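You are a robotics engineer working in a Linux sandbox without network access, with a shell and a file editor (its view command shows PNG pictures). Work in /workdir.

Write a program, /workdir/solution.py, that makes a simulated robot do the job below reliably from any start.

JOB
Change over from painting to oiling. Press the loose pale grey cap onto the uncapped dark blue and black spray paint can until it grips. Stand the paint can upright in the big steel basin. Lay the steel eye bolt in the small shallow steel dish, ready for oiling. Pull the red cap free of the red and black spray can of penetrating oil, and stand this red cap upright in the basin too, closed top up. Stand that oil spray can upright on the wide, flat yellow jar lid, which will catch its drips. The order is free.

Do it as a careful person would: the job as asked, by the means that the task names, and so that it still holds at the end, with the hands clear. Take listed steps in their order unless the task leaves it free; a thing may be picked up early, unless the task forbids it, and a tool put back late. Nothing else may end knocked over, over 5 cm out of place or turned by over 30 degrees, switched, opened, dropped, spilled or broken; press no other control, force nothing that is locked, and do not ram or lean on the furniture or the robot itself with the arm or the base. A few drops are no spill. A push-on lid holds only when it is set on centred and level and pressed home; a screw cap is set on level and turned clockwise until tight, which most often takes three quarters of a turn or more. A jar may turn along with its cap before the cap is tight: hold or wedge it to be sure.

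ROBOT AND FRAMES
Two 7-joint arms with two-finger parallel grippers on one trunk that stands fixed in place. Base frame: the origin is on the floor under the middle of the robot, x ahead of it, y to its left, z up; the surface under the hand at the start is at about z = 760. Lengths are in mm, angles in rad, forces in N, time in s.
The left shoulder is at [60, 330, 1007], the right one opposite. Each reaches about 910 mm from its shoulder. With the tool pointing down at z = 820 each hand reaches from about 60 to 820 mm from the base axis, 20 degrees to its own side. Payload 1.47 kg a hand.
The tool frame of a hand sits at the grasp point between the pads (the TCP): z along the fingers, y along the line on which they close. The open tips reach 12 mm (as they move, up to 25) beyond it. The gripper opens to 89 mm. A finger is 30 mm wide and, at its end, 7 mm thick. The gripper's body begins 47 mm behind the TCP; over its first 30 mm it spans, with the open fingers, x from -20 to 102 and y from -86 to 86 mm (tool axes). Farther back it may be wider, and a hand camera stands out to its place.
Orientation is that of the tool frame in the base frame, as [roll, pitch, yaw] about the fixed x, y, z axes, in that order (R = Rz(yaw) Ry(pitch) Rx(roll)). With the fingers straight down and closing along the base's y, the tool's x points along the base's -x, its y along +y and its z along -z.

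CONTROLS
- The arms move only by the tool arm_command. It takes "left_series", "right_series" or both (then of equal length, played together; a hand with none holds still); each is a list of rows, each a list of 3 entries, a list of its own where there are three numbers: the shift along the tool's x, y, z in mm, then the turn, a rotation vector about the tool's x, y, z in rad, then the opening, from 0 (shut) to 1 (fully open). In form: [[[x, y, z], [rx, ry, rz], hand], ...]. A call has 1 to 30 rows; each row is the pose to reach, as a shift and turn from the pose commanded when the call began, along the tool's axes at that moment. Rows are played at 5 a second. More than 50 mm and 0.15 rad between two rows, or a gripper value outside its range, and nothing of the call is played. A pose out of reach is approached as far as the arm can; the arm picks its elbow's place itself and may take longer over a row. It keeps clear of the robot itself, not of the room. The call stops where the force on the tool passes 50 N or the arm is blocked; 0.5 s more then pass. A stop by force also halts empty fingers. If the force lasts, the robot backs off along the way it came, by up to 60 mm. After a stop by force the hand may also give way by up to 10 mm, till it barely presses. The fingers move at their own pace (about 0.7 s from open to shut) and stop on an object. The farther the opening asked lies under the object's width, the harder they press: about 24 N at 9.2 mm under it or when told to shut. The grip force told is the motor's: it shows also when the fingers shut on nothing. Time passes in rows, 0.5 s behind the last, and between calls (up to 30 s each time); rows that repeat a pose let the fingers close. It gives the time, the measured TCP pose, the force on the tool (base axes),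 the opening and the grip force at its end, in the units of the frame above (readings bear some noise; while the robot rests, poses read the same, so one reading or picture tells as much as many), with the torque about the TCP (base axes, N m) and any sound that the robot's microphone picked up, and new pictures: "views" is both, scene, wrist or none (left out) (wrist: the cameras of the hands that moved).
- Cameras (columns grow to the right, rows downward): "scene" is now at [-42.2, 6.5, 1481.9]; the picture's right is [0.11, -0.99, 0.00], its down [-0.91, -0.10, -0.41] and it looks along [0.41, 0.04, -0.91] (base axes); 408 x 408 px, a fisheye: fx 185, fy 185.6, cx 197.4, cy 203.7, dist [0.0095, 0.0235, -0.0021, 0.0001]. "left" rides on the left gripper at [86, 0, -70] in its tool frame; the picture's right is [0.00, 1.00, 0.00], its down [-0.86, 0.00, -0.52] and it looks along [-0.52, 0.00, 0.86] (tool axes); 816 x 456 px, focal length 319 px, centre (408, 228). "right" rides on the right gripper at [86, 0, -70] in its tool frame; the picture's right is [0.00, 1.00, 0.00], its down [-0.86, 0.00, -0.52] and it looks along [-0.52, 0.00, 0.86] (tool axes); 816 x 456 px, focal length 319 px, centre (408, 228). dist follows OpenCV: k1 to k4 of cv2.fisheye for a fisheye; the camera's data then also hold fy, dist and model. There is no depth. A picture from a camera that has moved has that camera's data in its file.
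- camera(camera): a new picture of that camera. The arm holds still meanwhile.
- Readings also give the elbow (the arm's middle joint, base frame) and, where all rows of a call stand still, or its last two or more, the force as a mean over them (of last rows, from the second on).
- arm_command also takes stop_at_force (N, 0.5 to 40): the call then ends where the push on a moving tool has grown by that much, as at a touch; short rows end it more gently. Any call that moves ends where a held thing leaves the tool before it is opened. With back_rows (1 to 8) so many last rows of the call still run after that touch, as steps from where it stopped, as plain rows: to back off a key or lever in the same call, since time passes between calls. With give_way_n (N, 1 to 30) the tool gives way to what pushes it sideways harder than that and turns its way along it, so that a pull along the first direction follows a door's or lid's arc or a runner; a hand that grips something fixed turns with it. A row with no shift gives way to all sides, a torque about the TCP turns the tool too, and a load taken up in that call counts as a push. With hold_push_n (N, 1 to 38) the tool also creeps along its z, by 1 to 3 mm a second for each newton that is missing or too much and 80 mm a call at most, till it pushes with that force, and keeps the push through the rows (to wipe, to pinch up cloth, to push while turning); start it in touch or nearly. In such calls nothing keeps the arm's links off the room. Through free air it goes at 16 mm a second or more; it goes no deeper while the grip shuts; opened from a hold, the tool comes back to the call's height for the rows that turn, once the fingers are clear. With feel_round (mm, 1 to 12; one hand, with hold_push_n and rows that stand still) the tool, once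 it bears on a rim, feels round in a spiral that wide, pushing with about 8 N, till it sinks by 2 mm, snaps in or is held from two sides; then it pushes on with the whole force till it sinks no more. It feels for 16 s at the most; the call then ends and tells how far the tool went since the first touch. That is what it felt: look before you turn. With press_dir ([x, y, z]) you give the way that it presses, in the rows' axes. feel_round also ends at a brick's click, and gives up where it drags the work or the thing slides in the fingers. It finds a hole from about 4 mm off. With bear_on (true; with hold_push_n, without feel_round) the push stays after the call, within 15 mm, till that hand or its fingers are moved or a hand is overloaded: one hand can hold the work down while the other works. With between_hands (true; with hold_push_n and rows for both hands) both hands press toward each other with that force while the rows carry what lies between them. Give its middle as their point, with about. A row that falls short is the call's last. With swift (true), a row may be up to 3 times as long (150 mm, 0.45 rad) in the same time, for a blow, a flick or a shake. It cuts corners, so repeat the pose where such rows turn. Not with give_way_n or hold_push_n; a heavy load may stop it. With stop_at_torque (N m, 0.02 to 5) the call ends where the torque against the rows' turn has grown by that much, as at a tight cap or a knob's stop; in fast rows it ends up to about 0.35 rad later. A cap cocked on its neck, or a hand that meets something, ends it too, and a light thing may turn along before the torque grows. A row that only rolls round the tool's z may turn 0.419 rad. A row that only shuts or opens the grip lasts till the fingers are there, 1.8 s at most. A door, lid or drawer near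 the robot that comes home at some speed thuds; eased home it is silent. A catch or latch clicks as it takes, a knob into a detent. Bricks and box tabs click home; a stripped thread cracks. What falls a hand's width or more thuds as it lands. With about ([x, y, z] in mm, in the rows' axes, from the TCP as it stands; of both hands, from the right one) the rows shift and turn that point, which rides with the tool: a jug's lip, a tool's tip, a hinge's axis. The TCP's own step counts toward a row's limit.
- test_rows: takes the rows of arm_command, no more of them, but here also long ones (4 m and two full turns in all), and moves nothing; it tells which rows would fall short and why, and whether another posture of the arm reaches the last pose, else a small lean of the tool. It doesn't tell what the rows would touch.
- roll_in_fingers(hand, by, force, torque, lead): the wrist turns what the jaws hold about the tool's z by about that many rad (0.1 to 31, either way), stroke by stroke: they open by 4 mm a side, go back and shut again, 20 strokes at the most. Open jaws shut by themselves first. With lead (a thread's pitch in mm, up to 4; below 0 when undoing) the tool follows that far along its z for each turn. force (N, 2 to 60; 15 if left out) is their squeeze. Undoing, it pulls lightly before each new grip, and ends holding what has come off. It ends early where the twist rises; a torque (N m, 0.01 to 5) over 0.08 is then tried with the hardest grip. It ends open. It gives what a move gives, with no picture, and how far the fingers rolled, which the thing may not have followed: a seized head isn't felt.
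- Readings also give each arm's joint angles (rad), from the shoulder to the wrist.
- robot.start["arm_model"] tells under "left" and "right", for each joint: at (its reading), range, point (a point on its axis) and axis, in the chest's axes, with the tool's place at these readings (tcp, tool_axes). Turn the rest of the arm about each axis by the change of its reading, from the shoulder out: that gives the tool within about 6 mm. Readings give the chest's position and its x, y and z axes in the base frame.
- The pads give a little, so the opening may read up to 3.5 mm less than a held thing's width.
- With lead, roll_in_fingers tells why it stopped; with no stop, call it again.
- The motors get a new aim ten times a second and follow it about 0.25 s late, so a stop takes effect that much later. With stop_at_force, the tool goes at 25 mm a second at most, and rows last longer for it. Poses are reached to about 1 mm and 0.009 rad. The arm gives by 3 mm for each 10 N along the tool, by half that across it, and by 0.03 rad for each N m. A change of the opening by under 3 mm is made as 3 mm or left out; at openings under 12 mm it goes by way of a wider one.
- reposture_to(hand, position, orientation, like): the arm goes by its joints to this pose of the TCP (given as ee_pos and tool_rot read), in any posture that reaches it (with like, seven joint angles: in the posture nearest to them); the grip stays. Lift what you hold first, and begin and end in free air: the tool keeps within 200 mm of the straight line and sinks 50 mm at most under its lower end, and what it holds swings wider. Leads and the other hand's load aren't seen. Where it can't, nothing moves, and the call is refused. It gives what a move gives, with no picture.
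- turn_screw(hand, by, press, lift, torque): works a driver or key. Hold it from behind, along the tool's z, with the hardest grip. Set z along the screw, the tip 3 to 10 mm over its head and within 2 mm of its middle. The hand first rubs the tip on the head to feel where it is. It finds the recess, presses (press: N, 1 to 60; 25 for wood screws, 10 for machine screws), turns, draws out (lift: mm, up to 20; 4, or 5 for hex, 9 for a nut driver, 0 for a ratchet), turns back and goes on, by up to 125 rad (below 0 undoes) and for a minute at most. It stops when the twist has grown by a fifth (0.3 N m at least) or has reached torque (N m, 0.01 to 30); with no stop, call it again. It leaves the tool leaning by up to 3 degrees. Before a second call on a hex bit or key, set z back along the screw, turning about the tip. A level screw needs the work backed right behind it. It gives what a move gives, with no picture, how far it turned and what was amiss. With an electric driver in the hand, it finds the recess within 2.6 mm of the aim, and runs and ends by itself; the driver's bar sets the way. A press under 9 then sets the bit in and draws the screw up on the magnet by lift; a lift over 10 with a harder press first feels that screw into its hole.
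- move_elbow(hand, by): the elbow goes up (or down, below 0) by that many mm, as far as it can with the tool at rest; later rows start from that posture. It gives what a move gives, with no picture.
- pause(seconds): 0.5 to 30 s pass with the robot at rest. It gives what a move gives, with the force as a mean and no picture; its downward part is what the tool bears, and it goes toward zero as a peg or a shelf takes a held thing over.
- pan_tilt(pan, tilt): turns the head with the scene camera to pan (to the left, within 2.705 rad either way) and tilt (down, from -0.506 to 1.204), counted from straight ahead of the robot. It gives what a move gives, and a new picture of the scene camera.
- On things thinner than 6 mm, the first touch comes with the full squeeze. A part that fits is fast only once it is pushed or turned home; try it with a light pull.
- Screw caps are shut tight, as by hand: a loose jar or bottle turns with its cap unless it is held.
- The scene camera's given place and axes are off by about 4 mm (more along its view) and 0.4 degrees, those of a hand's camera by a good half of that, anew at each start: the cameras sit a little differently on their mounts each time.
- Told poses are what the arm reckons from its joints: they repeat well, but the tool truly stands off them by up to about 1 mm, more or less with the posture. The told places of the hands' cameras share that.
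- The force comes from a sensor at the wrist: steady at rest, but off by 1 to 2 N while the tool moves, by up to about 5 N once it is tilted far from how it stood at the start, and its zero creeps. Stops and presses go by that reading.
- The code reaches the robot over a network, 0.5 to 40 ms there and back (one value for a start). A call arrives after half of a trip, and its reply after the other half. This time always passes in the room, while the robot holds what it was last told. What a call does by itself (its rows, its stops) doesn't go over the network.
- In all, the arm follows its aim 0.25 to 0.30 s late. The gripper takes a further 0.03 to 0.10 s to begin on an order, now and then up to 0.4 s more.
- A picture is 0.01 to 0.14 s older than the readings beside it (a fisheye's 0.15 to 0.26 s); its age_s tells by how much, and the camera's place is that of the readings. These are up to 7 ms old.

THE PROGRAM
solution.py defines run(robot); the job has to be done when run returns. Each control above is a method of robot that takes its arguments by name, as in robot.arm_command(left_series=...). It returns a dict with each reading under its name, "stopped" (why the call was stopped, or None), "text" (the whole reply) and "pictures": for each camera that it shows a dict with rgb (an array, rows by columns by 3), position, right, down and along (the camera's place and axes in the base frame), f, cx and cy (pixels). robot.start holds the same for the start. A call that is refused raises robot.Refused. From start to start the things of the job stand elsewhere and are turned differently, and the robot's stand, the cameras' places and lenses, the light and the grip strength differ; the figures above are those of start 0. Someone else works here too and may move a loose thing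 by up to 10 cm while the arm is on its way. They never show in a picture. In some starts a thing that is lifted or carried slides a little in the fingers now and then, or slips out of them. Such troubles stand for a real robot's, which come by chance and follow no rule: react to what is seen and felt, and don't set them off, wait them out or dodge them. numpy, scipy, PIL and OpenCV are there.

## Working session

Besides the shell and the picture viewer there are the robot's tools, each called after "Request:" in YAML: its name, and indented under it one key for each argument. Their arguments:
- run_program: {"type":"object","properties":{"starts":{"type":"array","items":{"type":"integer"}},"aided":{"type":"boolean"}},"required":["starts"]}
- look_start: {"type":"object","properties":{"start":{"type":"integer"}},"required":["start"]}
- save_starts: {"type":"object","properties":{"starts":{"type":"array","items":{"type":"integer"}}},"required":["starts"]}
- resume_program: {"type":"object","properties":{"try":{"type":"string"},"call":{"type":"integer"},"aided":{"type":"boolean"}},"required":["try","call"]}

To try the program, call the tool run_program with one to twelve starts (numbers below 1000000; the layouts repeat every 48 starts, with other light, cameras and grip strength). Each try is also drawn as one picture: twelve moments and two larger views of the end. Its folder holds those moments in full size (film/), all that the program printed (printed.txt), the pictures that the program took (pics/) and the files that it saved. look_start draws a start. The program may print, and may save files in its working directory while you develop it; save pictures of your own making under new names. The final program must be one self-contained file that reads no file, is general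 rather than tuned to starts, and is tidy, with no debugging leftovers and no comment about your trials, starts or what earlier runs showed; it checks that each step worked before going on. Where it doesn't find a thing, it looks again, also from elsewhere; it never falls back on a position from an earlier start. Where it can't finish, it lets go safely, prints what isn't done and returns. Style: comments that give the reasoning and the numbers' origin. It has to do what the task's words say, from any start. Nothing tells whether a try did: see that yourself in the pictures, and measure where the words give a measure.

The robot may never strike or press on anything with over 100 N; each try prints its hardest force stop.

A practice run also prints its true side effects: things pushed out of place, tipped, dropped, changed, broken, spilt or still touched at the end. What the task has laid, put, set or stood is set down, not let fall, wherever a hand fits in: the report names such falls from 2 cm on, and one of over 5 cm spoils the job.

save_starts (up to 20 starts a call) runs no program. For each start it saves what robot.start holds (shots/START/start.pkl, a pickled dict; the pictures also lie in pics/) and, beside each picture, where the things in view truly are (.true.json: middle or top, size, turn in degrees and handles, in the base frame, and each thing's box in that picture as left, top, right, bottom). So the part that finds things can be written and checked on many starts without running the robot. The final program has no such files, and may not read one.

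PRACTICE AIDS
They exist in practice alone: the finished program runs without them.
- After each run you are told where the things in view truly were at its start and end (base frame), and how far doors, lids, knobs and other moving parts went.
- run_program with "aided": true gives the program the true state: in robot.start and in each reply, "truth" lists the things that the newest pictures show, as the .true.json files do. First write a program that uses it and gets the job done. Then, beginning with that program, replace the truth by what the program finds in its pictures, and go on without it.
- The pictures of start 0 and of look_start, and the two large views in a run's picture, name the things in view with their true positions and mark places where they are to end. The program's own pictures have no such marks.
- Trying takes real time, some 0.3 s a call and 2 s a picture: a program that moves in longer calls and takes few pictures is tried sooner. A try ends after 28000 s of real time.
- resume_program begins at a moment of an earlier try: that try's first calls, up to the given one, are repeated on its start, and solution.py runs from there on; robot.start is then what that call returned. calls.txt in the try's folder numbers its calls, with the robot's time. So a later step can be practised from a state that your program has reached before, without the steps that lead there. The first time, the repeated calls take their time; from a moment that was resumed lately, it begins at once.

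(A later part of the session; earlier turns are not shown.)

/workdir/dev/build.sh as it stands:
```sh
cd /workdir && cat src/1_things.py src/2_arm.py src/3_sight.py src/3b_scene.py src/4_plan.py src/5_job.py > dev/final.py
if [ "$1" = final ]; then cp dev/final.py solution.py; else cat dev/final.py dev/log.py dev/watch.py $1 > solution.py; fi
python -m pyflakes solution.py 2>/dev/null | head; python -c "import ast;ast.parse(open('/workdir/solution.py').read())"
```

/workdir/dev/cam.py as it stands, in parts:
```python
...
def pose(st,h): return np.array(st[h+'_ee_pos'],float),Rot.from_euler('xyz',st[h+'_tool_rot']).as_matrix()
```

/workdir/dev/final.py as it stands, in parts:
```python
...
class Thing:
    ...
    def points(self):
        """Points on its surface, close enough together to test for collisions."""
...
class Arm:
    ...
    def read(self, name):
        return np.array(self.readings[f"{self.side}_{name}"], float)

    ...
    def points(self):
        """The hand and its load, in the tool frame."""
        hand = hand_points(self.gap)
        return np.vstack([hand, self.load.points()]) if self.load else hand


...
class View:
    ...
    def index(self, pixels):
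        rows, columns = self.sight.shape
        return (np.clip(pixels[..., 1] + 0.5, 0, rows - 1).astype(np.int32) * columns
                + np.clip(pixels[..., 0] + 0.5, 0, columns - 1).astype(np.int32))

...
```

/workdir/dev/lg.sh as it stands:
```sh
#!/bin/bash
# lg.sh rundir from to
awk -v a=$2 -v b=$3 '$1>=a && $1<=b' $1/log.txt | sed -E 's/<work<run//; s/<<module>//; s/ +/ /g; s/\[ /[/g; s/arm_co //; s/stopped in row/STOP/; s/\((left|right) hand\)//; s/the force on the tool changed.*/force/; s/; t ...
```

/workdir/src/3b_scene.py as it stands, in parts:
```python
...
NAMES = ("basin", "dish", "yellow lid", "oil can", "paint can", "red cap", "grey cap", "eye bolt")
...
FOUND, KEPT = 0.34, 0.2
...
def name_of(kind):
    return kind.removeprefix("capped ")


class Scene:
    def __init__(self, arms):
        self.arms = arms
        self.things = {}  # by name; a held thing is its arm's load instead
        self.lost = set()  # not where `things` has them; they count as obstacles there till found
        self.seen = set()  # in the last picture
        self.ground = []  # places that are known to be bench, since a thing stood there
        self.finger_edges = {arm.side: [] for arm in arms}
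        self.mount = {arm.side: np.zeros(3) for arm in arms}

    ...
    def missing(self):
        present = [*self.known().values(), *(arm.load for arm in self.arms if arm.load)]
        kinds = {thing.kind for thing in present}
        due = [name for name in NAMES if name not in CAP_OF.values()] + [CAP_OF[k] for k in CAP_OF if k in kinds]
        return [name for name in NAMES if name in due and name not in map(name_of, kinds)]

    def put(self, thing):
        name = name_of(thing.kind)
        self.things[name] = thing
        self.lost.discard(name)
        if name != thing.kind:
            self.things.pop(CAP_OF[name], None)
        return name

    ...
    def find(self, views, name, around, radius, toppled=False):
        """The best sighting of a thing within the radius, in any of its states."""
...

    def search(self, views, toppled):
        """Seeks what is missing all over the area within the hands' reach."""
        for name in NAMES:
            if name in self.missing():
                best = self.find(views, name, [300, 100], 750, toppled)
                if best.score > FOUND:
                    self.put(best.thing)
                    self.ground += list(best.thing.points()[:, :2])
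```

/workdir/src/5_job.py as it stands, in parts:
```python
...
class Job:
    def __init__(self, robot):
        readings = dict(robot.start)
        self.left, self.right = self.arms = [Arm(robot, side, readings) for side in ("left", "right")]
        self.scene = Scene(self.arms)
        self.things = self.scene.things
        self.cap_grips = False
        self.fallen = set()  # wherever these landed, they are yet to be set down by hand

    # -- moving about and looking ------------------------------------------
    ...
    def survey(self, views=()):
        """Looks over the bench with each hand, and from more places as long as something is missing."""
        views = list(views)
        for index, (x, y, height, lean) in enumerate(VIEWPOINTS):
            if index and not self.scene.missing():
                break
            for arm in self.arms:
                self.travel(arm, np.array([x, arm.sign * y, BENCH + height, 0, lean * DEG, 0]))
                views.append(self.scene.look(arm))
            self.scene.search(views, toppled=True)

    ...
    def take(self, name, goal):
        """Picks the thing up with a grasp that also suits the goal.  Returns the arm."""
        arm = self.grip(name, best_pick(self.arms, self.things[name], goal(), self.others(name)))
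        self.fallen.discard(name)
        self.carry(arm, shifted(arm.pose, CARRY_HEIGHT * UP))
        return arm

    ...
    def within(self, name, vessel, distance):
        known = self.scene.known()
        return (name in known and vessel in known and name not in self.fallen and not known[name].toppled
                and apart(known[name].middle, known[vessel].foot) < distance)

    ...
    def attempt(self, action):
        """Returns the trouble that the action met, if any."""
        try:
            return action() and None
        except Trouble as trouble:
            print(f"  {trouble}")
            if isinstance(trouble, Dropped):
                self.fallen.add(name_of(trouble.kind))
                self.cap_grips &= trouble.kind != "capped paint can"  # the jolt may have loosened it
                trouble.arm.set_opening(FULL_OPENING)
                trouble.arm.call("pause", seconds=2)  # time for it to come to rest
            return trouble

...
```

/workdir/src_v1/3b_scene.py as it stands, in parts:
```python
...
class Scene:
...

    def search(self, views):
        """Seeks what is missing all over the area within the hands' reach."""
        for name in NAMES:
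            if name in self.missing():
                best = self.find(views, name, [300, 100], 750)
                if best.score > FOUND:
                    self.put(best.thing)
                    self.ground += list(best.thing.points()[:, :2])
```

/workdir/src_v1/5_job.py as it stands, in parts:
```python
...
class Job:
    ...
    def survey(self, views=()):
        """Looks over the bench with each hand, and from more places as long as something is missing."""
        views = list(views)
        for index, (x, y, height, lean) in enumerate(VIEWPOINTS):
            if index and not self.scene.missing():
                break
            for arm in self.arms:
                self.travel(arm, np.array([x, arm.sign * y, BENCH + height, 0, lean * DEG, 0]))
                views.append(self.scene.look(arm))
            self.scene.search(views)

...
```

Request:
resume_program:
  try: "020_start25"
  call: 144
  aided: true

```text
start 25: the program crashed; ended at 460 s after 136 calls; force stops 0; side effects: spray paint tipped; spray paint is still touched; lubricant can is still touched; picture: runs/023_start25/film.png
truly, at the start (base frame, mm): spray can middle [595.0, 9.0, 849.0], turned -20.0 degrees; steel basin middle [570.0, -230.0, 797.0], turned -90.0 degrees; eye bolt middle [443.0, 224.0, 764.0], turned 109.0 degrees; steel parts dish middle [464.0, 576.0, 781.0], turned 47.0 degrees; penetrating oil can middle [655.0, 171.0, 841.0], turned 16.0 degrees; lid middle [655.0, 171.0, 913.0], turned 16.0 degrees; yellow jar lid middle [680.0, 350.0, 768.0], turned -90.0 degrees; lid middle [500.0, 0.0, 786.0], turned -90.0 degrees
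truly, at the end (base frame, mm): spray can middle [625.0, 78.0, 819.0], turned -30.0 degrees; steel basin middle [570.0, -230.0, 797.0], turned -90.0 degrees; steel parts dish middle [464.0, 576.0, 781.0], turned 47.0 degrees; penetrating oil can middle [683.0, 351.0, 858.0], turned 31.0 degrees; lid middle [471.0, 156.0, 792.0], turned -64.0 degrees; yellow jar lid middle [680.0, 350.0, 768.0], turned -90.0 degrees; lid middle [506.0, 70.0, 786.0], turned -74.0 degrees; top middle drawer unit drawer middle [650.0, 28.0, 627.0], slid to 0.0 (shut 0.0, open 455.0); brown rag middle [867.0, -1.0, 774.0], its own corners [[800.0, 93.0, 761.0], [796.0, -58.0, 761.0], [914.0, -52.0, 761.0], [947.0, 15.0, 761.0]], 45% lying open; cover screw middle [971.0, 137.0, 801.0], turned -90.0 degrees; second middle drawer unit drawer middle [650.0, 28.0, 502.0], slid to 0.0 (shut 0.0, open 455.0); brown wire middle [1035.0, 116.0, 828.0]; blue pliers middle [821.0, -228.0, 766.0], turned -159.0 degrees; yellow screwdriver middle [1011.0, -129.0, 770.0], turned 4.0 degrees; green motor shaft middle [1043.0, 92.0, 794.0], turned to -0.0 degrees (shut 0.0, open 360.0); green fan motor middle [1043.0, 92.0, 790.0], turned -90.0 degrees
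truly, parts that move: top middle drawer unit drawer slides from 0 (shut) to 455 (open) mm: 0 at the start, 0 to 0 on the way, 0 at the end; second middle drawer unit drawer slides from 0 (shut) to 455 (open) mm: 0 at the start, 0 to 0 on the way, 0 at the end; blue pliers handle turns from 0 (shut) to 32 (open) degrees: 0 at the start, 0 to 0 on the way, 0 at the end; third middle drawer unit drawer slides from 0 (shut) to 455 (open) mm: 0 at the start, 0 to 0 on the way, 0 at the end; red pliers handle turns from 0 (shut) to 32 (open) degrees: -0 at the start, -0 to -0 on the way, -0 at the end; green motor shaft turns from 0 (shut) to 360 (open) degrees: -0 at the start, -0 to -0 on the way, -0 at the end
TOPPLE grey cap None (array([493. ,  92.5, 760. ]), array([0., 0., 1.]))
  the eye bolt has moved
TOPPLE grey cap the eye bolt has moved (array([493. ,  92.5, 760. ]), array([0., 0., 1.]))
  the grey cap has moved
TOPPLE grey cap the grey cap has moved (array([456.,  59., 760.]), array([0., 0., 1.]))
  no hand can do that with the red cap
TOPPLE red cap no hand can do that with the red cap (array([174.9, 478.4, 793. ]), array([-0.4, -0.9,  0. ]))
  no hand can do that with the red cap
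TOPPLE red cap no hand can do that with the red cap (array([174.9, 478.4, 793. ]), array([-0.4, -0.9,  0. ]))
  no hand can do that with the red cap
TOPPLE red cap no hand can do that with the red cap (array([174.9, 478.4, 793. ]), array([-0.4, -0.9,  0. ]))
  the grey cap has moved
TOPPLE grey cap the grey cap has moved (array([495.5,  91.5, 760. ]), array([0., 0., 1.]))
  the fingers met something on their way round the grey cap
TOPPLE grey cap the fingers met something on their way round the grey cap (array([493.4,  78.3, 760. ]), array([0., 0., 1.]))
  the fingers met something on their way round the grey cap
TOPPLE grey cap the fingers met something on their way round the grey cap (array([503.9,  74.3, 760. ]), array([0., 0., 1.]))
TOPPLE paint can None (array([550.5, -29.5, 760. ]), array([0., 0., 1.]))
  the left arm was stopped: stopped in row 2 (left hand): the arm was blocked (forearm on something outside); the commanded pose is now the measured one
TOPPLE paint can the left arm was stopped: stopped in row 2 (left hand): the arm was blocked (forearm on something outside); the commanded pose is now the measured one None
Traceback (most recent call last):
  File "solution.py", line 1730, in run
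    _until(j, 'red cap', lambda t: t.axis[2] < -0.5); _until(j, 'grey cap', lambda t: t.axis[2] < -0.5); _until(j, 'paint can', lambda t: t.lying); _tour(j)
                                                                                                         ~~~~~~^^^^^^^^^^^^^^^^^^^^^^^^^^^^^^^^^^^
  File "solution.py", line 1726, in _until
    if not test(j.things[name]): _topple(j, name)
                ~~~~~~~~^^^^^^
KeyError: 'paint can'
```

```bash
cd /workdir; grep -E "FIND|##" runs/023_start25/log.txt | cut -c1-170; dev/lg.sh runs/023_start25 1 45 210
```

```text
12   FIND basin 750 4 ('basin', array([ 568., -229.,  760.]), array([0., 0., 1.])) 0.79 cpu1.2
12   FIND dish 750 4 ('dish', array([466. , 574.5, 760. ]), array([0., 0., 1.])) 0.47 cpu0.8
12   FIND yellow lid 750 4 ('yellow lid', array([678.5, 348.5, 760. ]), array([0., 0., 1.])) 0.58 cpu0.5
12   FIND oil can 750 4 ('oil can', array([680.5, 350. , 776. ]), array([0., 0., 1.])) 0.58 cpu34.5
12   FIND paint can 750 4 ('paint can', array([594.5,   8. , 760. ]), array([0., 0., 1.])) 0.54 cpu34.4
12   FIND red cap 750 4 ('red cap', array([174.9, 478.4, 793. ]), array([-0.4, -0.9,  0. ])) 0.63 cpu6.4
12   FIND grey cap 750 4 ('grey cap', array([498.,   3., 760.]), array([0., 0., 1.])) 0.64 cpu6.1
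12   FIND eye bolt 750 4 ('eye bolt', array([ 170.3, -189.5,  764. ]), array([ 0., -1.,  0.])) 0.51 cpu1.0
34 ## TOPPLE grey cap None (array([493. ,  92.5, 760. ]), array([0., 0., 1.]))
37   FIND eye bolt 130.0 1 ('eye bolt', array([ 106.1, -239.4,  764. ]), array([ 0.5, -0.9,  0. ])) 0.36 cpu0.1
37 ##   the eye bolt has moved
37 ## TOPPLE grey cap the eye bolt has moved (array([493. ,  92.5, 760. ]), array([0., 0., 1.]))
41   FIND grey cap 130.0 1 ('grey cap', array([469.,  75., 760.]), array([0., 0., 1.])) 0.35 cpu0.0
43 ##   the grey cap has moved
43 ## TOPPLE grey cap the grey cap has moved (array([456.,  59., 760.]), array([0., 0., 1.]))
45   FIND grey cap 130.0 1 ('grey cap', array([492.5,  92.5, 760. ]), array([0., 0., 1.])) 0.71 cpu0.0
49   FIND paint can 130.0 1 ('paint can', array([594. ,  11.5, 760. ]), array([0., 0., 1.])) 0.46 cpu0.1
53   FIND grey cap 130.0 1 ('grey cap', array([492.5,  92.5, 760. ]), array([0., 0., 1.])) 0.76 cpu0.0
57   FIND grey cap 130.0 1 ('grey cap', array([491.5,  94. , 760. ]), array([0., 0., 1.])) 0.78 cpu0.0
61   FIND grey cap 130.0 1 ('grey cap', array([493.,  93., 760.]), array([0., 0., 1.])) 0.67 cpu0.0
65 ##   no hand can do that with the red cap
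65 ## TOPPLE red cap no hand can do that with the red cap (array([174.9, 478.4, 793. ]), array([-0.4, -0.9,  0. ]))
65 ##   no hand can do that with the red cap
65 ## TOPPLE red cap no hand can do that with the red cap (array([174.9, 478.4, 793. ]), array([-0.4, -0.9,  0. ]))
65 ##   no hand can do that with the red cap
65 ## TOPPLE red cap no hand can do that with the red cap (array([174.9, 478.4, 793. ]), array([-0.4, -0.9,  0. ]))
69   FIND grey cap 130.0 1 ('grey cap', array([495.5,  91.5, 760. ]), array([0., 0., 1.])) 0.73 cpu0.0
69 ##   the grey cap has moved
69 ## TOPPLE grey cap the grey cap has moved (array([495.5,  91.5, 760. ]), array([0., 0., 1.]))
74   FIND eye bolt 130.0 1 ('eye bolt', array([ 154. , -187.4,  764. ]), array([ 0.2, -1. ,  0. ])) 0.51 cpu0.1
82 ##   the fingers met something on their way round the grey cap
82 ## TOPPLE grey cap the fingers met something on their way round the grey cap (array([493.4,  78.3, 760. ]), array([0., 0., 1.]))
97 ##   the fingers met something on their way round the grey cap
97 ## TOPPLE grey cap the fingers met something on their way round the grey cap (array([503.9,  74.3, 760. ]), array([0., 0., 1.]))
119 ## TOPPLE paint can None (array([550.5, -29.5, 760. ]), array([0., 0., 1.]))
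136 ##   the left arm was stopped: stopped in row 2 (left hand): the arm was blocked (forearm on something outside); the commanded pose is now the measured one
136 ## TOPPLE paint can the left arm was stopped: stopped in row 2 (left hand): the arm was blocked (forearm on something outside); the commanded pose is now the measured
1 t214.5 l camera 0 look<_wlook<begin<run [542.2 195.2 862.5] [-0. -45. 30.] F [0.3 -0.5 -0.2] gap 80.5 0.1 - 
1 V001 cpu0.2 | ERR 
2 t214.5 r camera 0 look<_wlook<begin<run [420.5 -519.5 1139.8] [0. 30. 0.] F [-0.4 -0.1 0.1] gap 88.8 0.1 - 
2 V002 cpu0.2 | ERR 
3 t218.5 l 15 move<park<begin<run [542.3 195.5 1140.6] [-0. 30. 30.] F [-0.1 0.3 -0.3] gap 88.8 0.1 - 
4 t222.1 l repost 0 reposture<park<begin<run [420.2 520. 1140.2] [0. 30. -0.] F [-0.2 0.2 0. ] gap 88.8 0.1 - 
5 t222.8 r 1 move<park<begin<run [420.5 -519.5 1139.8] [0. 30. 0.] F [-0.5 -0.2 0.2] gap 88.8 0.0 - 
6 t223.6 r repost 0 reposture<park<begin<run [420.5 -519.6 1139.8] [0. 30. 0.] F [-0.5 -0.2 0.2] gap 88.8 0.1 - 
7 t225.8 l 8 move<travel<survey<begin [500.1 220.7 1140. ] [-0. 35. 0.] F [0. 0.7 0.2] gap 88.8 0.0 - 
8 t225.8 l camera 0 look<_wlook<survey<begin<run [500.1 220.7 1140. ] [-0. 35. 0.] F [0. 0.7 0.2] gap 88.8 0.0 - 
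8 V003 cpu0.1 | ERR 
9 t226.8 l 1 move<park<travel<survey [499.8 220.9 1140. ] [-0. 30. 0.] F [-0.1 0.5 0.3] gap 88.8 0.1 - 
10 t228.3 l repost 0 reposture<park<travel<survey<begin [419.4 520.5 1139.2] [0. 30. -0.] F [0. -0.3 0.3] gap 88.8 0.0 - 
11 t231.2 r 8 move<travel<survey<begin [500.2 -220.9 1140.9] [0. 35. -0.] F [-0.7 -0.2 0.3] gap 88.8 0.2 - 
12 t231.2 r camera 0 look<_wlook<survey<begin<run [500.2 -220.9 1140.9] [0. 35. -0.] F [-0.7 -0.2 0.3] gap 88.8 0.2 - 
12 V004 cpu0.2 | ERR 
12 FIND basin 750 4 ('basin', array([568., -229., 760.]), array([0., 0., 1.])) 0.79 cpu1.2
12 FIND dish 750 4 ('dish', array([466. , 574.5, 760. ]), array([0., 0., 1.])) 0.47 cpu0.8
12 FIND yellow lid 750 4 ('yellow lid', array([678.5, 348.5, 760. ]), array([0., 0., 1.])) 0.58 cpu0.5
12 FIND oil can 750 4 ('oil can', array([680.5, 350. , 776. ]), array([0., 0., 1.])) 0.58 cpu34.5
12 FIND paint can 750 4 ('paint can', array([594.5, 8. , 760. ]), array([0., 0., 1.])) 0.54 cpu34.4
12 FIND red cap 750 4 ('red cap', array([174.9, 478.4, 793. ]), array([-0.4, -0.9, 0. ])) 0.63 cpu6.4
12 FIND grey cap 750 4 ('grey cap', array([498., 3., 760.]), array([0., 0., 1.])) 0.64 cpu6.1
12 FIND eye bolt 750 4 ('eye bolt', array([170.3, -189.5, 764. ]), array([0., -1., 0.])) 0.51 cpu1.0
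13 t262.0 r 1 move<park<travel<approach [499.4 -220.1 1140.4] [0. 30. -0.] F [-0.6 -0.3 0.3] gap 88.8 0.0 - 
14 t263.6 r repost 0 reposture<park<travel<approach<grip [419.3 -520.9 1139.9] [0. 30. -0.] F [-0.2 0.1 0.3] gap 88.8 0.0 - 
15 t266.7 l 13 move<travel<approach<grip [474.8 25.9 1001.6] [-0. 20. -45.] F [-0.5 0.2 0.4] gap 88.8 0.2 - 
16 t266.7 l camera 0 look<_wlook<look<approach<grip [474.8 25.9 1001.6] [-0. 20. -45.] F [-0.5 0.2 0.4] gap 88.8 0.2 - 
16 V005 cpu0.4 basin=0.68/0.2 yello=0.64/0.8 oil c=0.39/0.3 paint=0.45/1.0 grey =0.69/1.0 eye b=0.04/1.0 | ERR yellow lid:3 paint can:1 grey cap:1 | LOST eye bolt
17 t268.5 l 4 move<approach<grip<take [477.1 21.9 879.8] [-0. 20. -45.] F [-0.5 0. 0.4] gap 88.8 0.0 - 
18 t268.5 l camera 0 look<_wlook<look<approach<grip [477.1 21.9 879.8] [-0. 20. -45.] F [-0.5 0. 0.4] gap 88.8 0.0 - 
18 V006 cpu0.2 paint=0.54/0.4 grey =0.63/1.0 | ERR paint can:1 grey cap:1 | LOST eye bolt
19 t269.5 l 1 move<approach<grip<take [484.7 14.4 847.4] [-0. 20. -45.] F [-0.1 -0.1 0.5] gap 88.8 0.2 - 
20 t269.5 l camera 0 look<_wlook<look<approach<grip [484.7 14.4 847.4] [-0. 20. -45.] F [-0.1 -0.1 0.5] gap 88.8 0.2 - 
20 V007 cpu0.2 paint=0.54/0.3 grey =0.66/1.0 | ERR paint can:1 grey cap:1 | LOST eye bolt
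21 t270.5 l 1 move<approach<grip<take [486.1 12.8 839.6] [-0. 20. -45.] F [-0.3 0. 0.4] gap 88.8 0.1 - 
22 t273.2 l 11 feel<approach<grip<take [498.6 0.7 790.6] [-0. 20. -45.] F [-0.2 0.3 0.4] gap 88.8 0.1 - 
23 t273.2 l camera 0 look<_wlook<look<approach<grip [498.6 0.7 790.6] [-0. 20. -45.] F [-0.2 0.3 0.4] gap 88.8 0.1 - 
23 V008 cpu0.2 paint=0.45/0.3 grey =0.61/0.8 | ERR paint can:1 grey cap:1 | LOST eye bolt
24 t274.6 l 1 set_opening<grip<take<transfer [498.6 0.8 790.7] [-0. 20. -45.] F [-0.3 0.1 0.4] gap 66.0 27.8 - 
25 t275.6 l 2 move<carry<take<transfer [498.5 0.7 818.6] [-0. 20. -45.] F [-0.2 0.1 0.5] gap 66.0 27.7 grey cap 
26 t278.8 l 13 move<carry<bring<set_down [489.5 90. 818.4] [0. 20. -30.] F [-0.3 0.4 0.1] gap 66.0 28.4 grey cap 
27 t278.8 l camera 0 look<_wlook<bring<set_down<transfer [489.5 90. 818.4] [0. 20. -30.] F [-0.3 0.4 0.1] gap 66.0 28.4 grey cap 
27 V009 cpu0.1 | ERR LOAD [-1.5 -0.1 0.3] tilt 0.2 | LOST eye bolt
28 t279.7 l 1 move<lower<set_down<transfer [489.4 90.4 818.5] [0. 20. -30.] F [-0.2 0.2 0.2] gap 66.0 27.9 grey cap 
29 t281.1 l 4 feel<lower<set_down<transfer [490.1 89.9 800.4] [0. 20. -30.] F [-0.3 -0.3 1.1] gap 66.0 27.8 grey cap 
30 t282.2 l 11 feel<lower<set_down<transfer [489.8 90.8 799.3] [0. 20. -30.] F [-0.2 0.3 0.4] gap 66.0 27.9 grey cap STOP 3 : force
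31 t282.2 l camera 0 look<_wlook<set_down<transfer<set_upright [489.8 90.8 799.3] [0. 20. -30.] F [-0.2 0.3 0.4] gap 66.0 27.9 grey cap 
31 V010 cpu0.1 | ERR LOAD [-0.8 -0.1 -0.4] tilt 0.1 | LOST eye bolt
32 t283.3 l 1 set_opening<release<let_go<set_down [489.9 90.8 799.5] [0. 20. -30.] F [-0.1 0.3 0.6] gap 80.0 0.0 - 
33 t284.4 l 3 move<release<let_go<set_down [460.8 106.6 888.3] [0. 20. -30.] F [0.1 0.2 0.4] gap 80.0 0.0 - 
34 t284.4 l camera 0 look<_wlook<look<let_go<set_down [460.8 106.6 888.3] [0. 20. -30.] F [0.1 0.2 0.4] gap 80.0 0.0 - 
34 V011 cpu0.1 grey =0.61/1.0 | ERR grey cap:1 | LOST eye bolt
34 ## TOPPLE grey cap None (array([493. , 92.5, 760. ]), array([0., 0., 1.]))
35 t289.9 l 22 move<travel<approach<grip [521.2 146.1 1006.2] [-0. -39. 51.] F [-0.1 -0.5 0.6] gap 88.8 0.1 - 
36 t290.9 l 2 move<travel<approach<grip [526.5 150.7 1006.9] [0. -45. 60.] F [-0.2 -0.5 0.4] gap 88.8 0.0 - 
37 t290.9 l camera 0 look<_wlook<look<approach<grip [526.5 150.7 1006.9] [0. -45. 60.] F [-0.2 -0.5 0.4] gap 88.8 0.0 - 
37 FIND eye bolt 130.0 1 ('eye bolt', array([106.1, -239.4, 764. ]), array([0.5, -0.9, 0. ])) 0.36 cpu0.1
37 V012 cpu0.3 basin=0.61/0.4 paint=0.39/0.8 grey =0.63/0.4 eye b=0.08/1.0 | ERR basin:2 paint can:8 grey cap:1 
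37 ## the eye bolt has moved
37 ## TOPPLE grey cap the eye bolt has moved (array([493. , 92.5, 760. ]), array([0., 0., 1.]))
38 t293.8 l 5 move<travel<approach<grip [551.6 125.6 1006.7] [-0. -45. 30.] F [0. -0.4 0.1] gap 88.8 0.1 - 
39 t293.8 l camera 0 look<_wlook<look<approach<grip [551.6 125.6 1006.7] [-0. -45. 30.] F [0. -0.4 0.1] gap 88.8 0.1 - 
39 V013 cpu0.3 paint=0.28/0.7 grey =0.59/0.4 eye b=0.37/1.0 | ERR paint can:14 grey cap:1 
40 t295.5 l 4 move<approach<grip<set_upright [551.4 125.4 859.2] [-0. -45. 30.] F [0.2 -0.7 0.2] gap 88.8 0.1 - 
41 t295.5 l camera 0 look<_wlook<look<approach<grip [551.4 125.4 859.2] [-0. -45. 30.] F [0.2 -0.7 0.2] gap 88.8 0.1 - 
41 FIND grey cap 130.0 1 ('grey cap', array([469., 75., 760.]), array([0., 0., 1.])) 0.35 cpu0.0
41 V014 cpu0.4 paint=0.25/0.3 grey =0.33/1.0 eye b=0.38/1.0 | ERR paint can:14 grey cap:11 
42 t297.0 l 2 move<approach<grip<set_upright [519.9 108.4 835.1] [0. -45. 30.] F [0.5 -0.8 1.5] gap 89.2 0.4 - 
43 t297.0 l camera 0 look<_wlook<look<approach<grip [519.9 108.4 835.1] [0. -45. 30.] F [0.5 -0.8 1.5] gap 89.2 0.4 - 
43 V015 cpu0.2 paint=0.28/0.2 grey =0.33/1.0 | ERR grey cap:51 
43 ## the grey cap has moved
43 ## TOPPLE grey cap the grey cap has moved (array([456., 59., 760.]), array([0., 0., 1.]))
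44 t302.5 l 20 move<travel<_tour<run [501.1 219.1 1140.2] [-0. 35. -0.] F [-0.1 0.5 0.3] gap 88.8 0.0 - 
45 t302.5 l camera 0 look<_wlook<_tour<run [501.1 219.1 1140.2] [-0. 35. -0.] F [-0.1 0.5 0.3] gap 88.8 0.0 - 
45 FIND grey cap 130.0 1 ('grey cap', array([492.5, 92.5, 760. ]), array([0., 0., 1.])) 0.71 cpu0.0
45 V016 cpu0.2 basin=0.71/0.7 dish=0.49/0.9 yello=0.64/0.8 oil c=0.57/1.0 paint=0.63/1.0 grey =0.24/1.0 | ERR basin:2 dish:2 yellow lid:2 oil can:1 paint can:2 grey cap:2 
```

View /workdir/runs/023_start25/film.png

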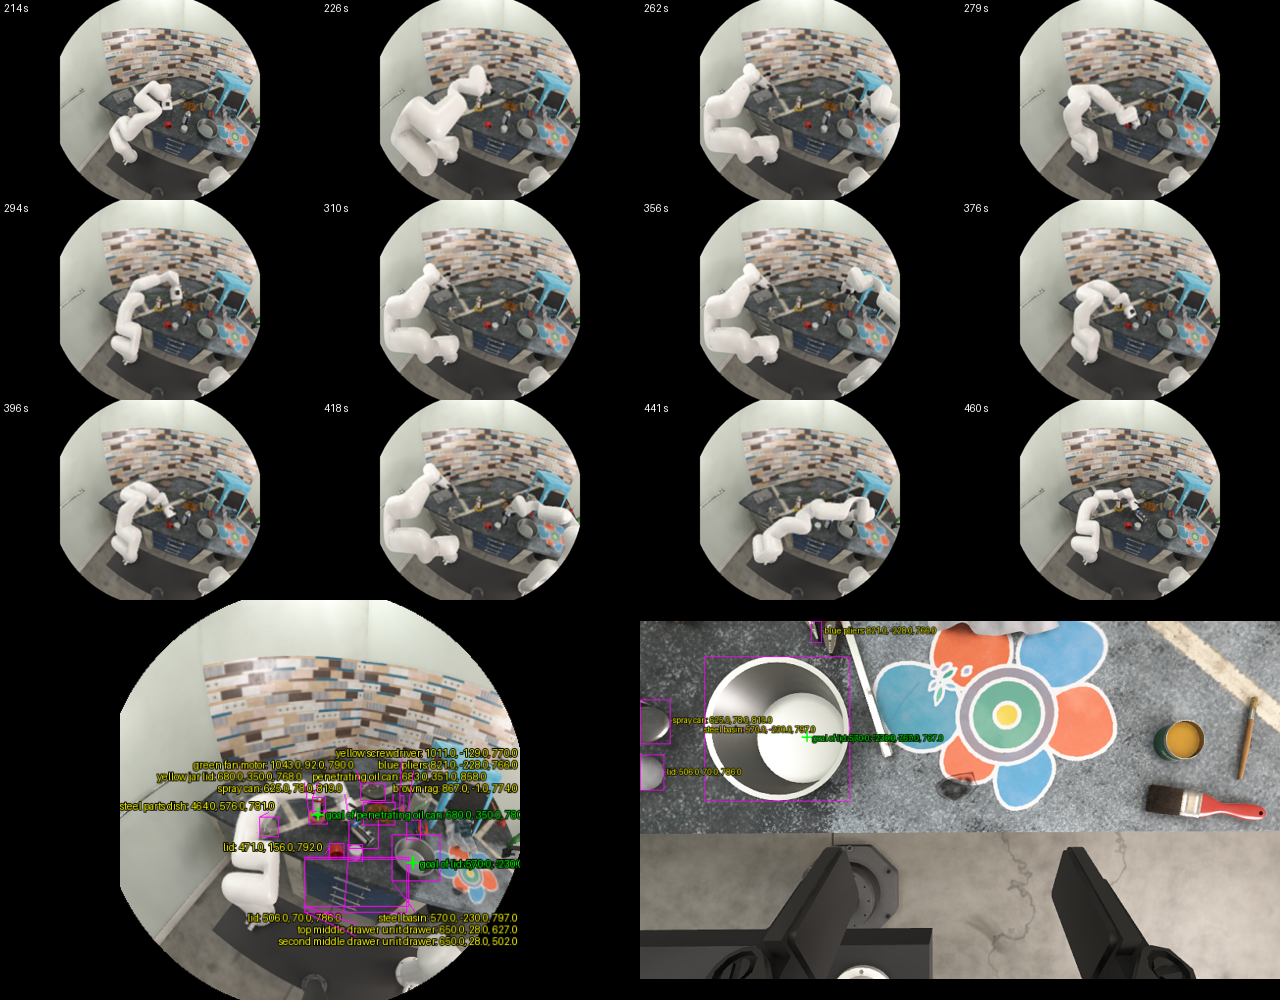

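```bash
cd /workdir; dev/lg.sh runs/023_start25 120 136 190 | grep -v "V0"; grep -hE "^[0-9]+ t.*(held thing left)" runs/01[2-9]*/log.txt runs/022*/log.txt | sed -E 's/ +/ /g; s/\[ /[/g' | awk '{print}' | cut -c1-150
```

```text
120 t431.7 r 5 move<park<travel<approach [522.7 -46.4 1140.2] [0. 30. 30.] F [-0.3 0.2 -0.1] gap 88.8 0.2 - 
121 t433.6 r repost 0 reposture<park<travel<approach<grip [419.7 -520.7 1140. ] [-0. 30. -0.] F [-0.4 -0.2 0.3] gap 88.8 0.1 - 
122 t438.6 l 22 move<travel<approach<grip [498. 24.8 1028.8] [0. -31. -98.] F [0.9 0.7 -0.4] gap 88.8 0.1 - 
123 t440.9 l 5 move<travel<approach<grip [514.9 -86.8 1003.4] [0. -45. -120.] F [0.2 0.6 -0.4] gap 88.8 0.0 - 
124 t442.4 l 1 move<travel<approach<grip [516.7 -88.4 1005.9] [0. -45. -120.] F [0.4 0.4 -0.4] gap 88.8 0.1 - 
125 t443.3 l 1 move<approach<grip<set_upright [517.1 -87.9 967.8] [-0. -45. -120.] F [0.9 0.7 -0.6] gap 88.8 0.0 - 
126 t443.3 l camera 0 look<_wlook<look<approach<grip [517.1 -87.9 967.8] [-0. -45. -120.] F [0.9 0.7 -0.6] gap 88.8 0.0 - 
127 t444.7 l 2 move<approach<grip<set_upright [534.8 -61.1 943.4] [0. -45. -120.] F [0.5 0.6 -0.5] gap 88.8 0.0 - 
128 t444.7 l camera 0 look<_wlook<look<approach<grip [534.8 -61.1 943.4] [0. -45. -120.] F [0.5 0.6 -0.5] gap 88.8 0.0 - 
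129 t445.6 l 1 move<approach<grip<set_upright [539.1 -54.5 937.5] [0. -45. -120.] F [0.2 0.5 -0.5] gap 88.8 0.0 - 
130 t446.4 l 1 move<approach<grip<set_upright [540.9 -53.7 936.9] [0. -45. -120.] F [0.4 0.4 -0.5] gap 88.8 0.1 - 
131 t449.2 l 11 feel<approach<grip<set_upright [559.3 -21.6 900. ] [0. -45. -120.] F [0.3 0.5 -0.6] gap 88.8 0.0 - 
132 t449.2 l camera 0 look<_wlook<look<approach<grip [559.3 -21.6 900. ] [0. -45. -120.] F [0.3 0.5 -0.6] gap 88.8 0.0 - 
133 t450.9 l 1 set_opening<grip<set_upright<<lambda> [559. -21.9 900.1] [0. -45. -120.] F [-0.2 0.8 -0.2] gap 65.2 27.9 - 
134 t456.7 l 22 move<set_upright<<lambda><attempt [632.6 107.6 843.8] [-0. 23. -120.] F [0. 0.2 0.3] gap 64.8 28.1 paint can 
135 t458.6 l 7 move<set_upright<<lambda><attempt [648.7 122.2 815.1] [2. 44. -121.] F [-0.1 0.1 0.4] gap 64.8 27.8 paint can 
136 t459.6 l 2 move<set_upright<<lambda><attempt [650.2 122.3 814.2] [2. 43. -122.] F [-0.3 -0.2 0.9] gap 64.8 28.3 paint can STOP 2 : the arm was blocked (forearm on something outside); the
136 ## the left arm was stopped: STOP 2 : the arm was blocked (forearm on something outside)
136 ## TOPPLE paint can the left arm was stopped: STOP 2 : the arm was blocked (forearm on something outside)
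82 t128.8 r arm_co 18 move<bring<transfer<stand_in_basin [692. -116.9 1007.5] [-0. 19. 15.] F [0.3 -0.1 -0.1] gap 53.8 0.1 capped paint can stopped in
104 t162.8 l arm_co 17 move<bring<transfer<lay_in_dish [581.5 132.6 802. ] [0. -0. -41.] F [-0.2 0. -0.2] gap 0.0 16.2 eye bolt stopped in row 6 (left
128 t180.8 l arm_co 17 move<bring<set_down<transfer [248.2 129. 802.2] [-0. 0. -69.] F [-0.1 0.2 0.1] gap 0.0 22.9 eye bolt stopped in row 7 (left han
153 t216.8 l arm_co 14 move<bring<set_down<transfer [482.4 164. 802.8] [0. 0. 27.] F [0. -0.1 0.2] gap 0.0 22.8 eye bolt stopped in row 14 (left hand)
131 t193.5 l arm_co 2 move<take<transfer<lay_in_dish [522.3 163. 813.9] [0. 0. -11.] F [-0.5 -0.4 -0.1] gap 0.0 22.6 eye bolt stopped in row 2 (left h
153 t224.7 l arm_co 2 move<take<transfer<lay_in_dish [511.1 165.7 813.7] [-0. 0. -6.] F [-0.7 -0.1 0.2] gap 0.0 22.3 eye bolt stopped in row 2 (left h
176 t257.0 l arm_co 15 move<bring<set_down<transfer [456.5 212.2 813.5] [0. 0. -5.] F [-0.1 -0.9 0.1] gap 0.0 23.0 eye bolt stopped in row 6 (left han
78 t125.7 l arm_co 17 move<bring<set_down<transfer [503.3 339.7 814. ] [-0. 0. 0.] F [-0.3 -0.1 0.2] gap 0.0 23.2 eye bolt stopped in row 7 (left hand
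391 t484.1 l arm_co 16 move<bring<set_down<<lambda> [516.4 16.3 998.8] [-0. 20. -30.] F [0. -0.3 0. ] gap 54.0 0.0 grey cap stopped in row 6 (left han
145 t212.4 l arm_co 20 move<carry<bring<set_down [593.7 258.3 878.5] [0. 0. 21.] F [0.3 -0.3 -0.3] gap 0.0 21.7 eye bolt stopped in row 5 (left hand):
236 t335.8 l arm_co 10 feel<lower<set_down<transfer [474.5 319.8 827.2] [0. -0. -0.] F [-0.2 -0.1 -0.1] gap 0.0 22.9 eye bolt stopped in row 7 (left h
144 t203.9 l arm_co 16 move<carry<bring<set_down [534.3 180.1 812.7] [-0. 0. -67.] F [-0.4 0.4 0.1] gap 0.0 22.5 eye bolt stopped in row 9 (left hand)
59 t117.8 r arm_co 17 move<carry<bring<set_down [641.4 -78.8 891.4] [-0. 30. 24.] F [0.4 -0.1 -0.2] gap 54.0 0.1 red cap stopped in row 15 (right hand
56 t98.5 l arm_co 2 move<carry<take<transfer [686.8 33.9 915.4] [-0. 20. -30.] F [-0.1 -0.4 -0.2] gap 54.1 0.0 oil can stopped in row 2 (left hand): t
78 t131.8 l arm_co 1 move<carry<bring<set_down [687.2 60.5 917.4] [-1. 20. -27.] F [-0.6 -0.5 0.3] gap 54.1 0.1 oil can stopped in row 1 (left hand): 
```

```bash
cd /workdir; f=$(grep -lE "^391 t484.1" runs/*/log.txt); echo $f; dev/lg.sh $(dirname $f) 388 402 200; f=$(grep -lE "^82 t128.8 r" runs/*/log.txt); echo $f; dev/lg.sh $(dirname $f) 80 92 200
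```

```text
runs/017_start32/log.txt
388 t480.2 l camera 0 look<_wlook<look<approach<take [550.1 0.7 938.6] [-0. 20. -30.] F [0. 0.1 0.3] gap 88.8 0.1 - 
388 V117 cpu0.1 paint=0.50/0.9 | ERR paint can:1 
389 t481.5 l 1 set_opening<close_on<take<transfer [549.9 0.5 938.8] [-0. 20. -30.] F [-0.7 -0.5 0.6] gap 64.8 28.1 - 
390 t482.5 l 2 move<take<transfer<bring_nearer [549.9 -0.5 968.3] [-0. 20. -30.] F [-0.8 -0.6 1.6] gap 64.8 27.5 capped paint can 
390 ## the grey cap came off by itself
391 t484.1 l 16 move<bring<set_down<<lambda> [516.4 16.3 998.8] [-0. 20. -30.] F [0. -0.3 0. ] gap 54.0 0.0 grey cap STOP 6 : the held thing left the tool
391 ## the grey cap slipped from the fingers
392 t485.3 l 1 set_opening<attempt<empty_hands<attempt [516.6 16.9 998.4] [-0. 20. -30.] F [0. -0.1 0.1] gap 88.8 0.1 - 
393 t487.8 l pause 0 attempt<empty_hands<attempt [516.6 16.9 998.4] [-0. 20. -30.] F [0. 0. 0.3] gap 88.8 0.0 - 
394 t490.0 l 8 move<travel<survey<attempt [499.5 220.6 1139.5] [-0. 35. 0.] F [0. -0.4 0.2] gap 88.8 0.1 - 
395 t490.0 l camera 0 look<_wlook<survey<attempt<work [499.5 220.6 1139.5] [-0. 35. 0.] F [0. -0.4 0.2] gap 88.8 0.1 - 
395 FIND paint can 130.0 1 ('capped paint can', array([547.5, -5. , 760. ]), array([0., 0., 1.])) 0.71
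395 V118 cpu0.3 dish=0.55/0.8 yello=0.66/0.6 oil c=0.57/1.0 paint=0.31/1.0 | ERR dish:2 yellow lid:1 oil can:2 paint can:1 
396 t491.2 l 1 move<park<travel<survey [500.5 219.8 1140.2] [0. 30. 0.] F [-0.2 0.1 -0.2] gap 88.8 0.0 - 
397 t492.9 l repost 0 reposture<park<travel<survey<attempt [419.8 520.3 1139.9] [0. 30. 0.] F [-0.2 -0.4 0. ] gap 88.8 0.1 - 
398 t495.1 r 8 move<travel<survey<attempt [500.8 -219.7 1139.9] [0. 35. -0.] F [-0.5 -0.6 -0.1] gap 88.8 0.1 - 
399 t495.1 r camera 0 look<_wlook<survey<attempt<work [500.8 -219.7 1139.9] [0. 35. -0.] F [-0.5 -0.6 -0.1] gap 88.8 0.1 - 
399 V119 cpu0.2 basin=0.83/0.5 dish=0.46/0.3 yello=0.69/0.6 oil c=0.54/0.6 paint=0.55/1.0 red c=0.53/0.5 | ERR basin:1 yellow lid:1 red cap:24 oil can:2 paint can:1 
399 ## Next: press the grey cap home
400 t497.3 r 7 move<travel<approach<press_cap_home [517.9 -19.7 1029.5] [0. 20. 30.] F [-0.9 0.2 0.5] gap 88.8 0.1 - 
401 t498.1 r 1 move<approach<press_cap_home<attempt [518.4 -20.9 1028.6] [0. 20. 30.] F [-0.6 0.1 0.6] gap 88.8 0.0 - 
402 t498.1 r camera 0 look<_wlook<look<approach<press_cap_home [518.4 -20.9 1028.6] [0. 20. 30.] F [-0.6 0.1 0.6] gap 88.8 0.0 - 
402 V120 cpu0.1 dish=0.51/0.5 yello=0.63/0.8 oil c=0.48/1.0 paint=0.61/1.0 | ERR dish:1 yellow lid:2 oil can:2 paint can:1 
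runs/012_start3/log.txt
80 t125.7 r 1 set_opening<close_on<take<transfer [711. -91.9 938.4] [-0. 19. 15.] F [0.3 -0.5 0.6] gap 65.5 22.0 - 
81 t127.2 r 1 move<take<transfer<stand_in_basin [710.7 -92.1 953.5] [-0. 19. 15.] F [0.1 0.2 -4.1] gap 65.5 22.6 capped paint can 
82 t128.8 r 18 move<bring<transfer<stand_in_basin [692. -116.9 1007.5] [-0. 19. 15.] F [0.3 -0.1 -0.1] gap 53.8 0.1 capped paint can STOP 6 : the held thing left the tool
83 t130.8 r 1 set_opening<recover [692. -118.1 1007.6] [-0. 19. 15.] F [0.4 0.3 -0.1] gap 88.9 0.0 - 
84 t133.2 r pause 0 recover<_run_code [692. -118. 1007.7] [-0. 19. 15.] F [0.3 0.3 -0.1] gap 88.9 0.0 - 
85 t134.8 r 4 move<park<travel<survey [692.2 -118.1 1141.1] [0. 30. 15.] F [0.2 0.2 -0.1] gap 88.9 0.0 - 
86 t137.4 r repost 0 reposture<park<travel<survey<work [420.9 -519.2 1140.5] [-0. 30. 0.] F [0.1 0.2 0. ] gap 88.9 0.1 - 
87 t140.4 l 8 move<travel<survey<work [499. 219.7 1139. ] [0. 35. -0.] F [0.1 -0.1 0.2] gap 88.5 0.1 - 
88 t140.4 l camera 0 look<survey [499. 219.7 1139. ] [0. 35. -0.] F [0.1 -0.1 0.2] gap 88.5 0.1 - 
89 t141.2 l 1 move<park<travel<survey [498.6 219.8 1139.2] [0. 30. -0.] F [0. 0.2 0.1] gap 88.5 0.1 - 
90 t143.6 l repost 0 reposture<park<travel<survey<work [420.8 518.9 1140.6] [0. 30. -0.] F [0.2 -0.1 0.1] gap 88.5 0.1 - 
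91 t146.5 r 8 move<travel<survey<work [499.8 -220.3 1140.6] [-0. 35. -0.] F [0.6 0.3 0. ] gap 88.9 0.1 - 
92 t146.5 r camera 0 look<survey [499.8 -220.3 1140.6] [-0. 35. -0.] F [0.6 0.3 0. ] gap 88.9 0.1 - 
```

```bash
cd /workdir; python - <<'E'
p='src/3b_scene.py'; s=open(p).read()
old=s[s.index("    def search(self, views, toppled):"):]
new='''    def search(self, views):
        """Seeks what is missing: where it fell, if it did, and else all over the area within reach."""
        for name in NAMES:
            areas = [(self.fallen[name], 300, True)] if name in self.fallen else []
            for area in areas + [([300, 100], 750)]:
                if name in self.missing():
                    best = self.find(views, name, *area)
                    if best.score > FOUND:
                        self.put(best.thing)
                        self.ground += list(best.thing.points()[:, :2])


'''
s=s.replace(old,new)
s=s.replace('''        self.seen = set()  # in the last picture
''','''        self.seen = set()  # in the last picture
        self.fallen = {}  # where things slipped from the fingers that have not been taken since
''')
open(p,'w').write(s)
p='src/5_job.py'; s=open(p).read()
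s=s.replace("self.scene.search(views, toppled=True)","self.scene.search(views)")
s=s.replace("        self.fallen = set()  # wherever these landed, they are yet to be set down by hand\n","")
s=s.replace("        self.fallen.discard(name)\n","        self.scene.fallen.pop(name, None)\n")
s=s.replace("name not in self.fallen and","name not in self.scene.fallen and")
s=s.replace("self.fallen.add(name_of(trouble.kind))","self.scene.fallen[name_of(trouble.kind)] = trouble.arm.pose[:3]")
open(p,'w').write(s)
E
grep -n fallen src/*.py dev/mock*.py | cut -c1-160; sh dev/build.sh
```

```text
src/3b_scene.py:22:        self.fallen = {}  # where things slipped from the fingers that have not been taken since
src/3b_scene.py:125:            areas = [(self.fallen[name], 300, True)] if name in self.fallen else []
src/5_job.py:147:        self.scene.fallen.pop(name, None)
src/5_job.py:417:        return (name in known and vessel in known and name not in self.scene.fallen and not known[name].toppled
src/5_job.py:470:                self.scene.fallen[name_of(trouble.kind)] = trouble.arm.pose[:3]
```

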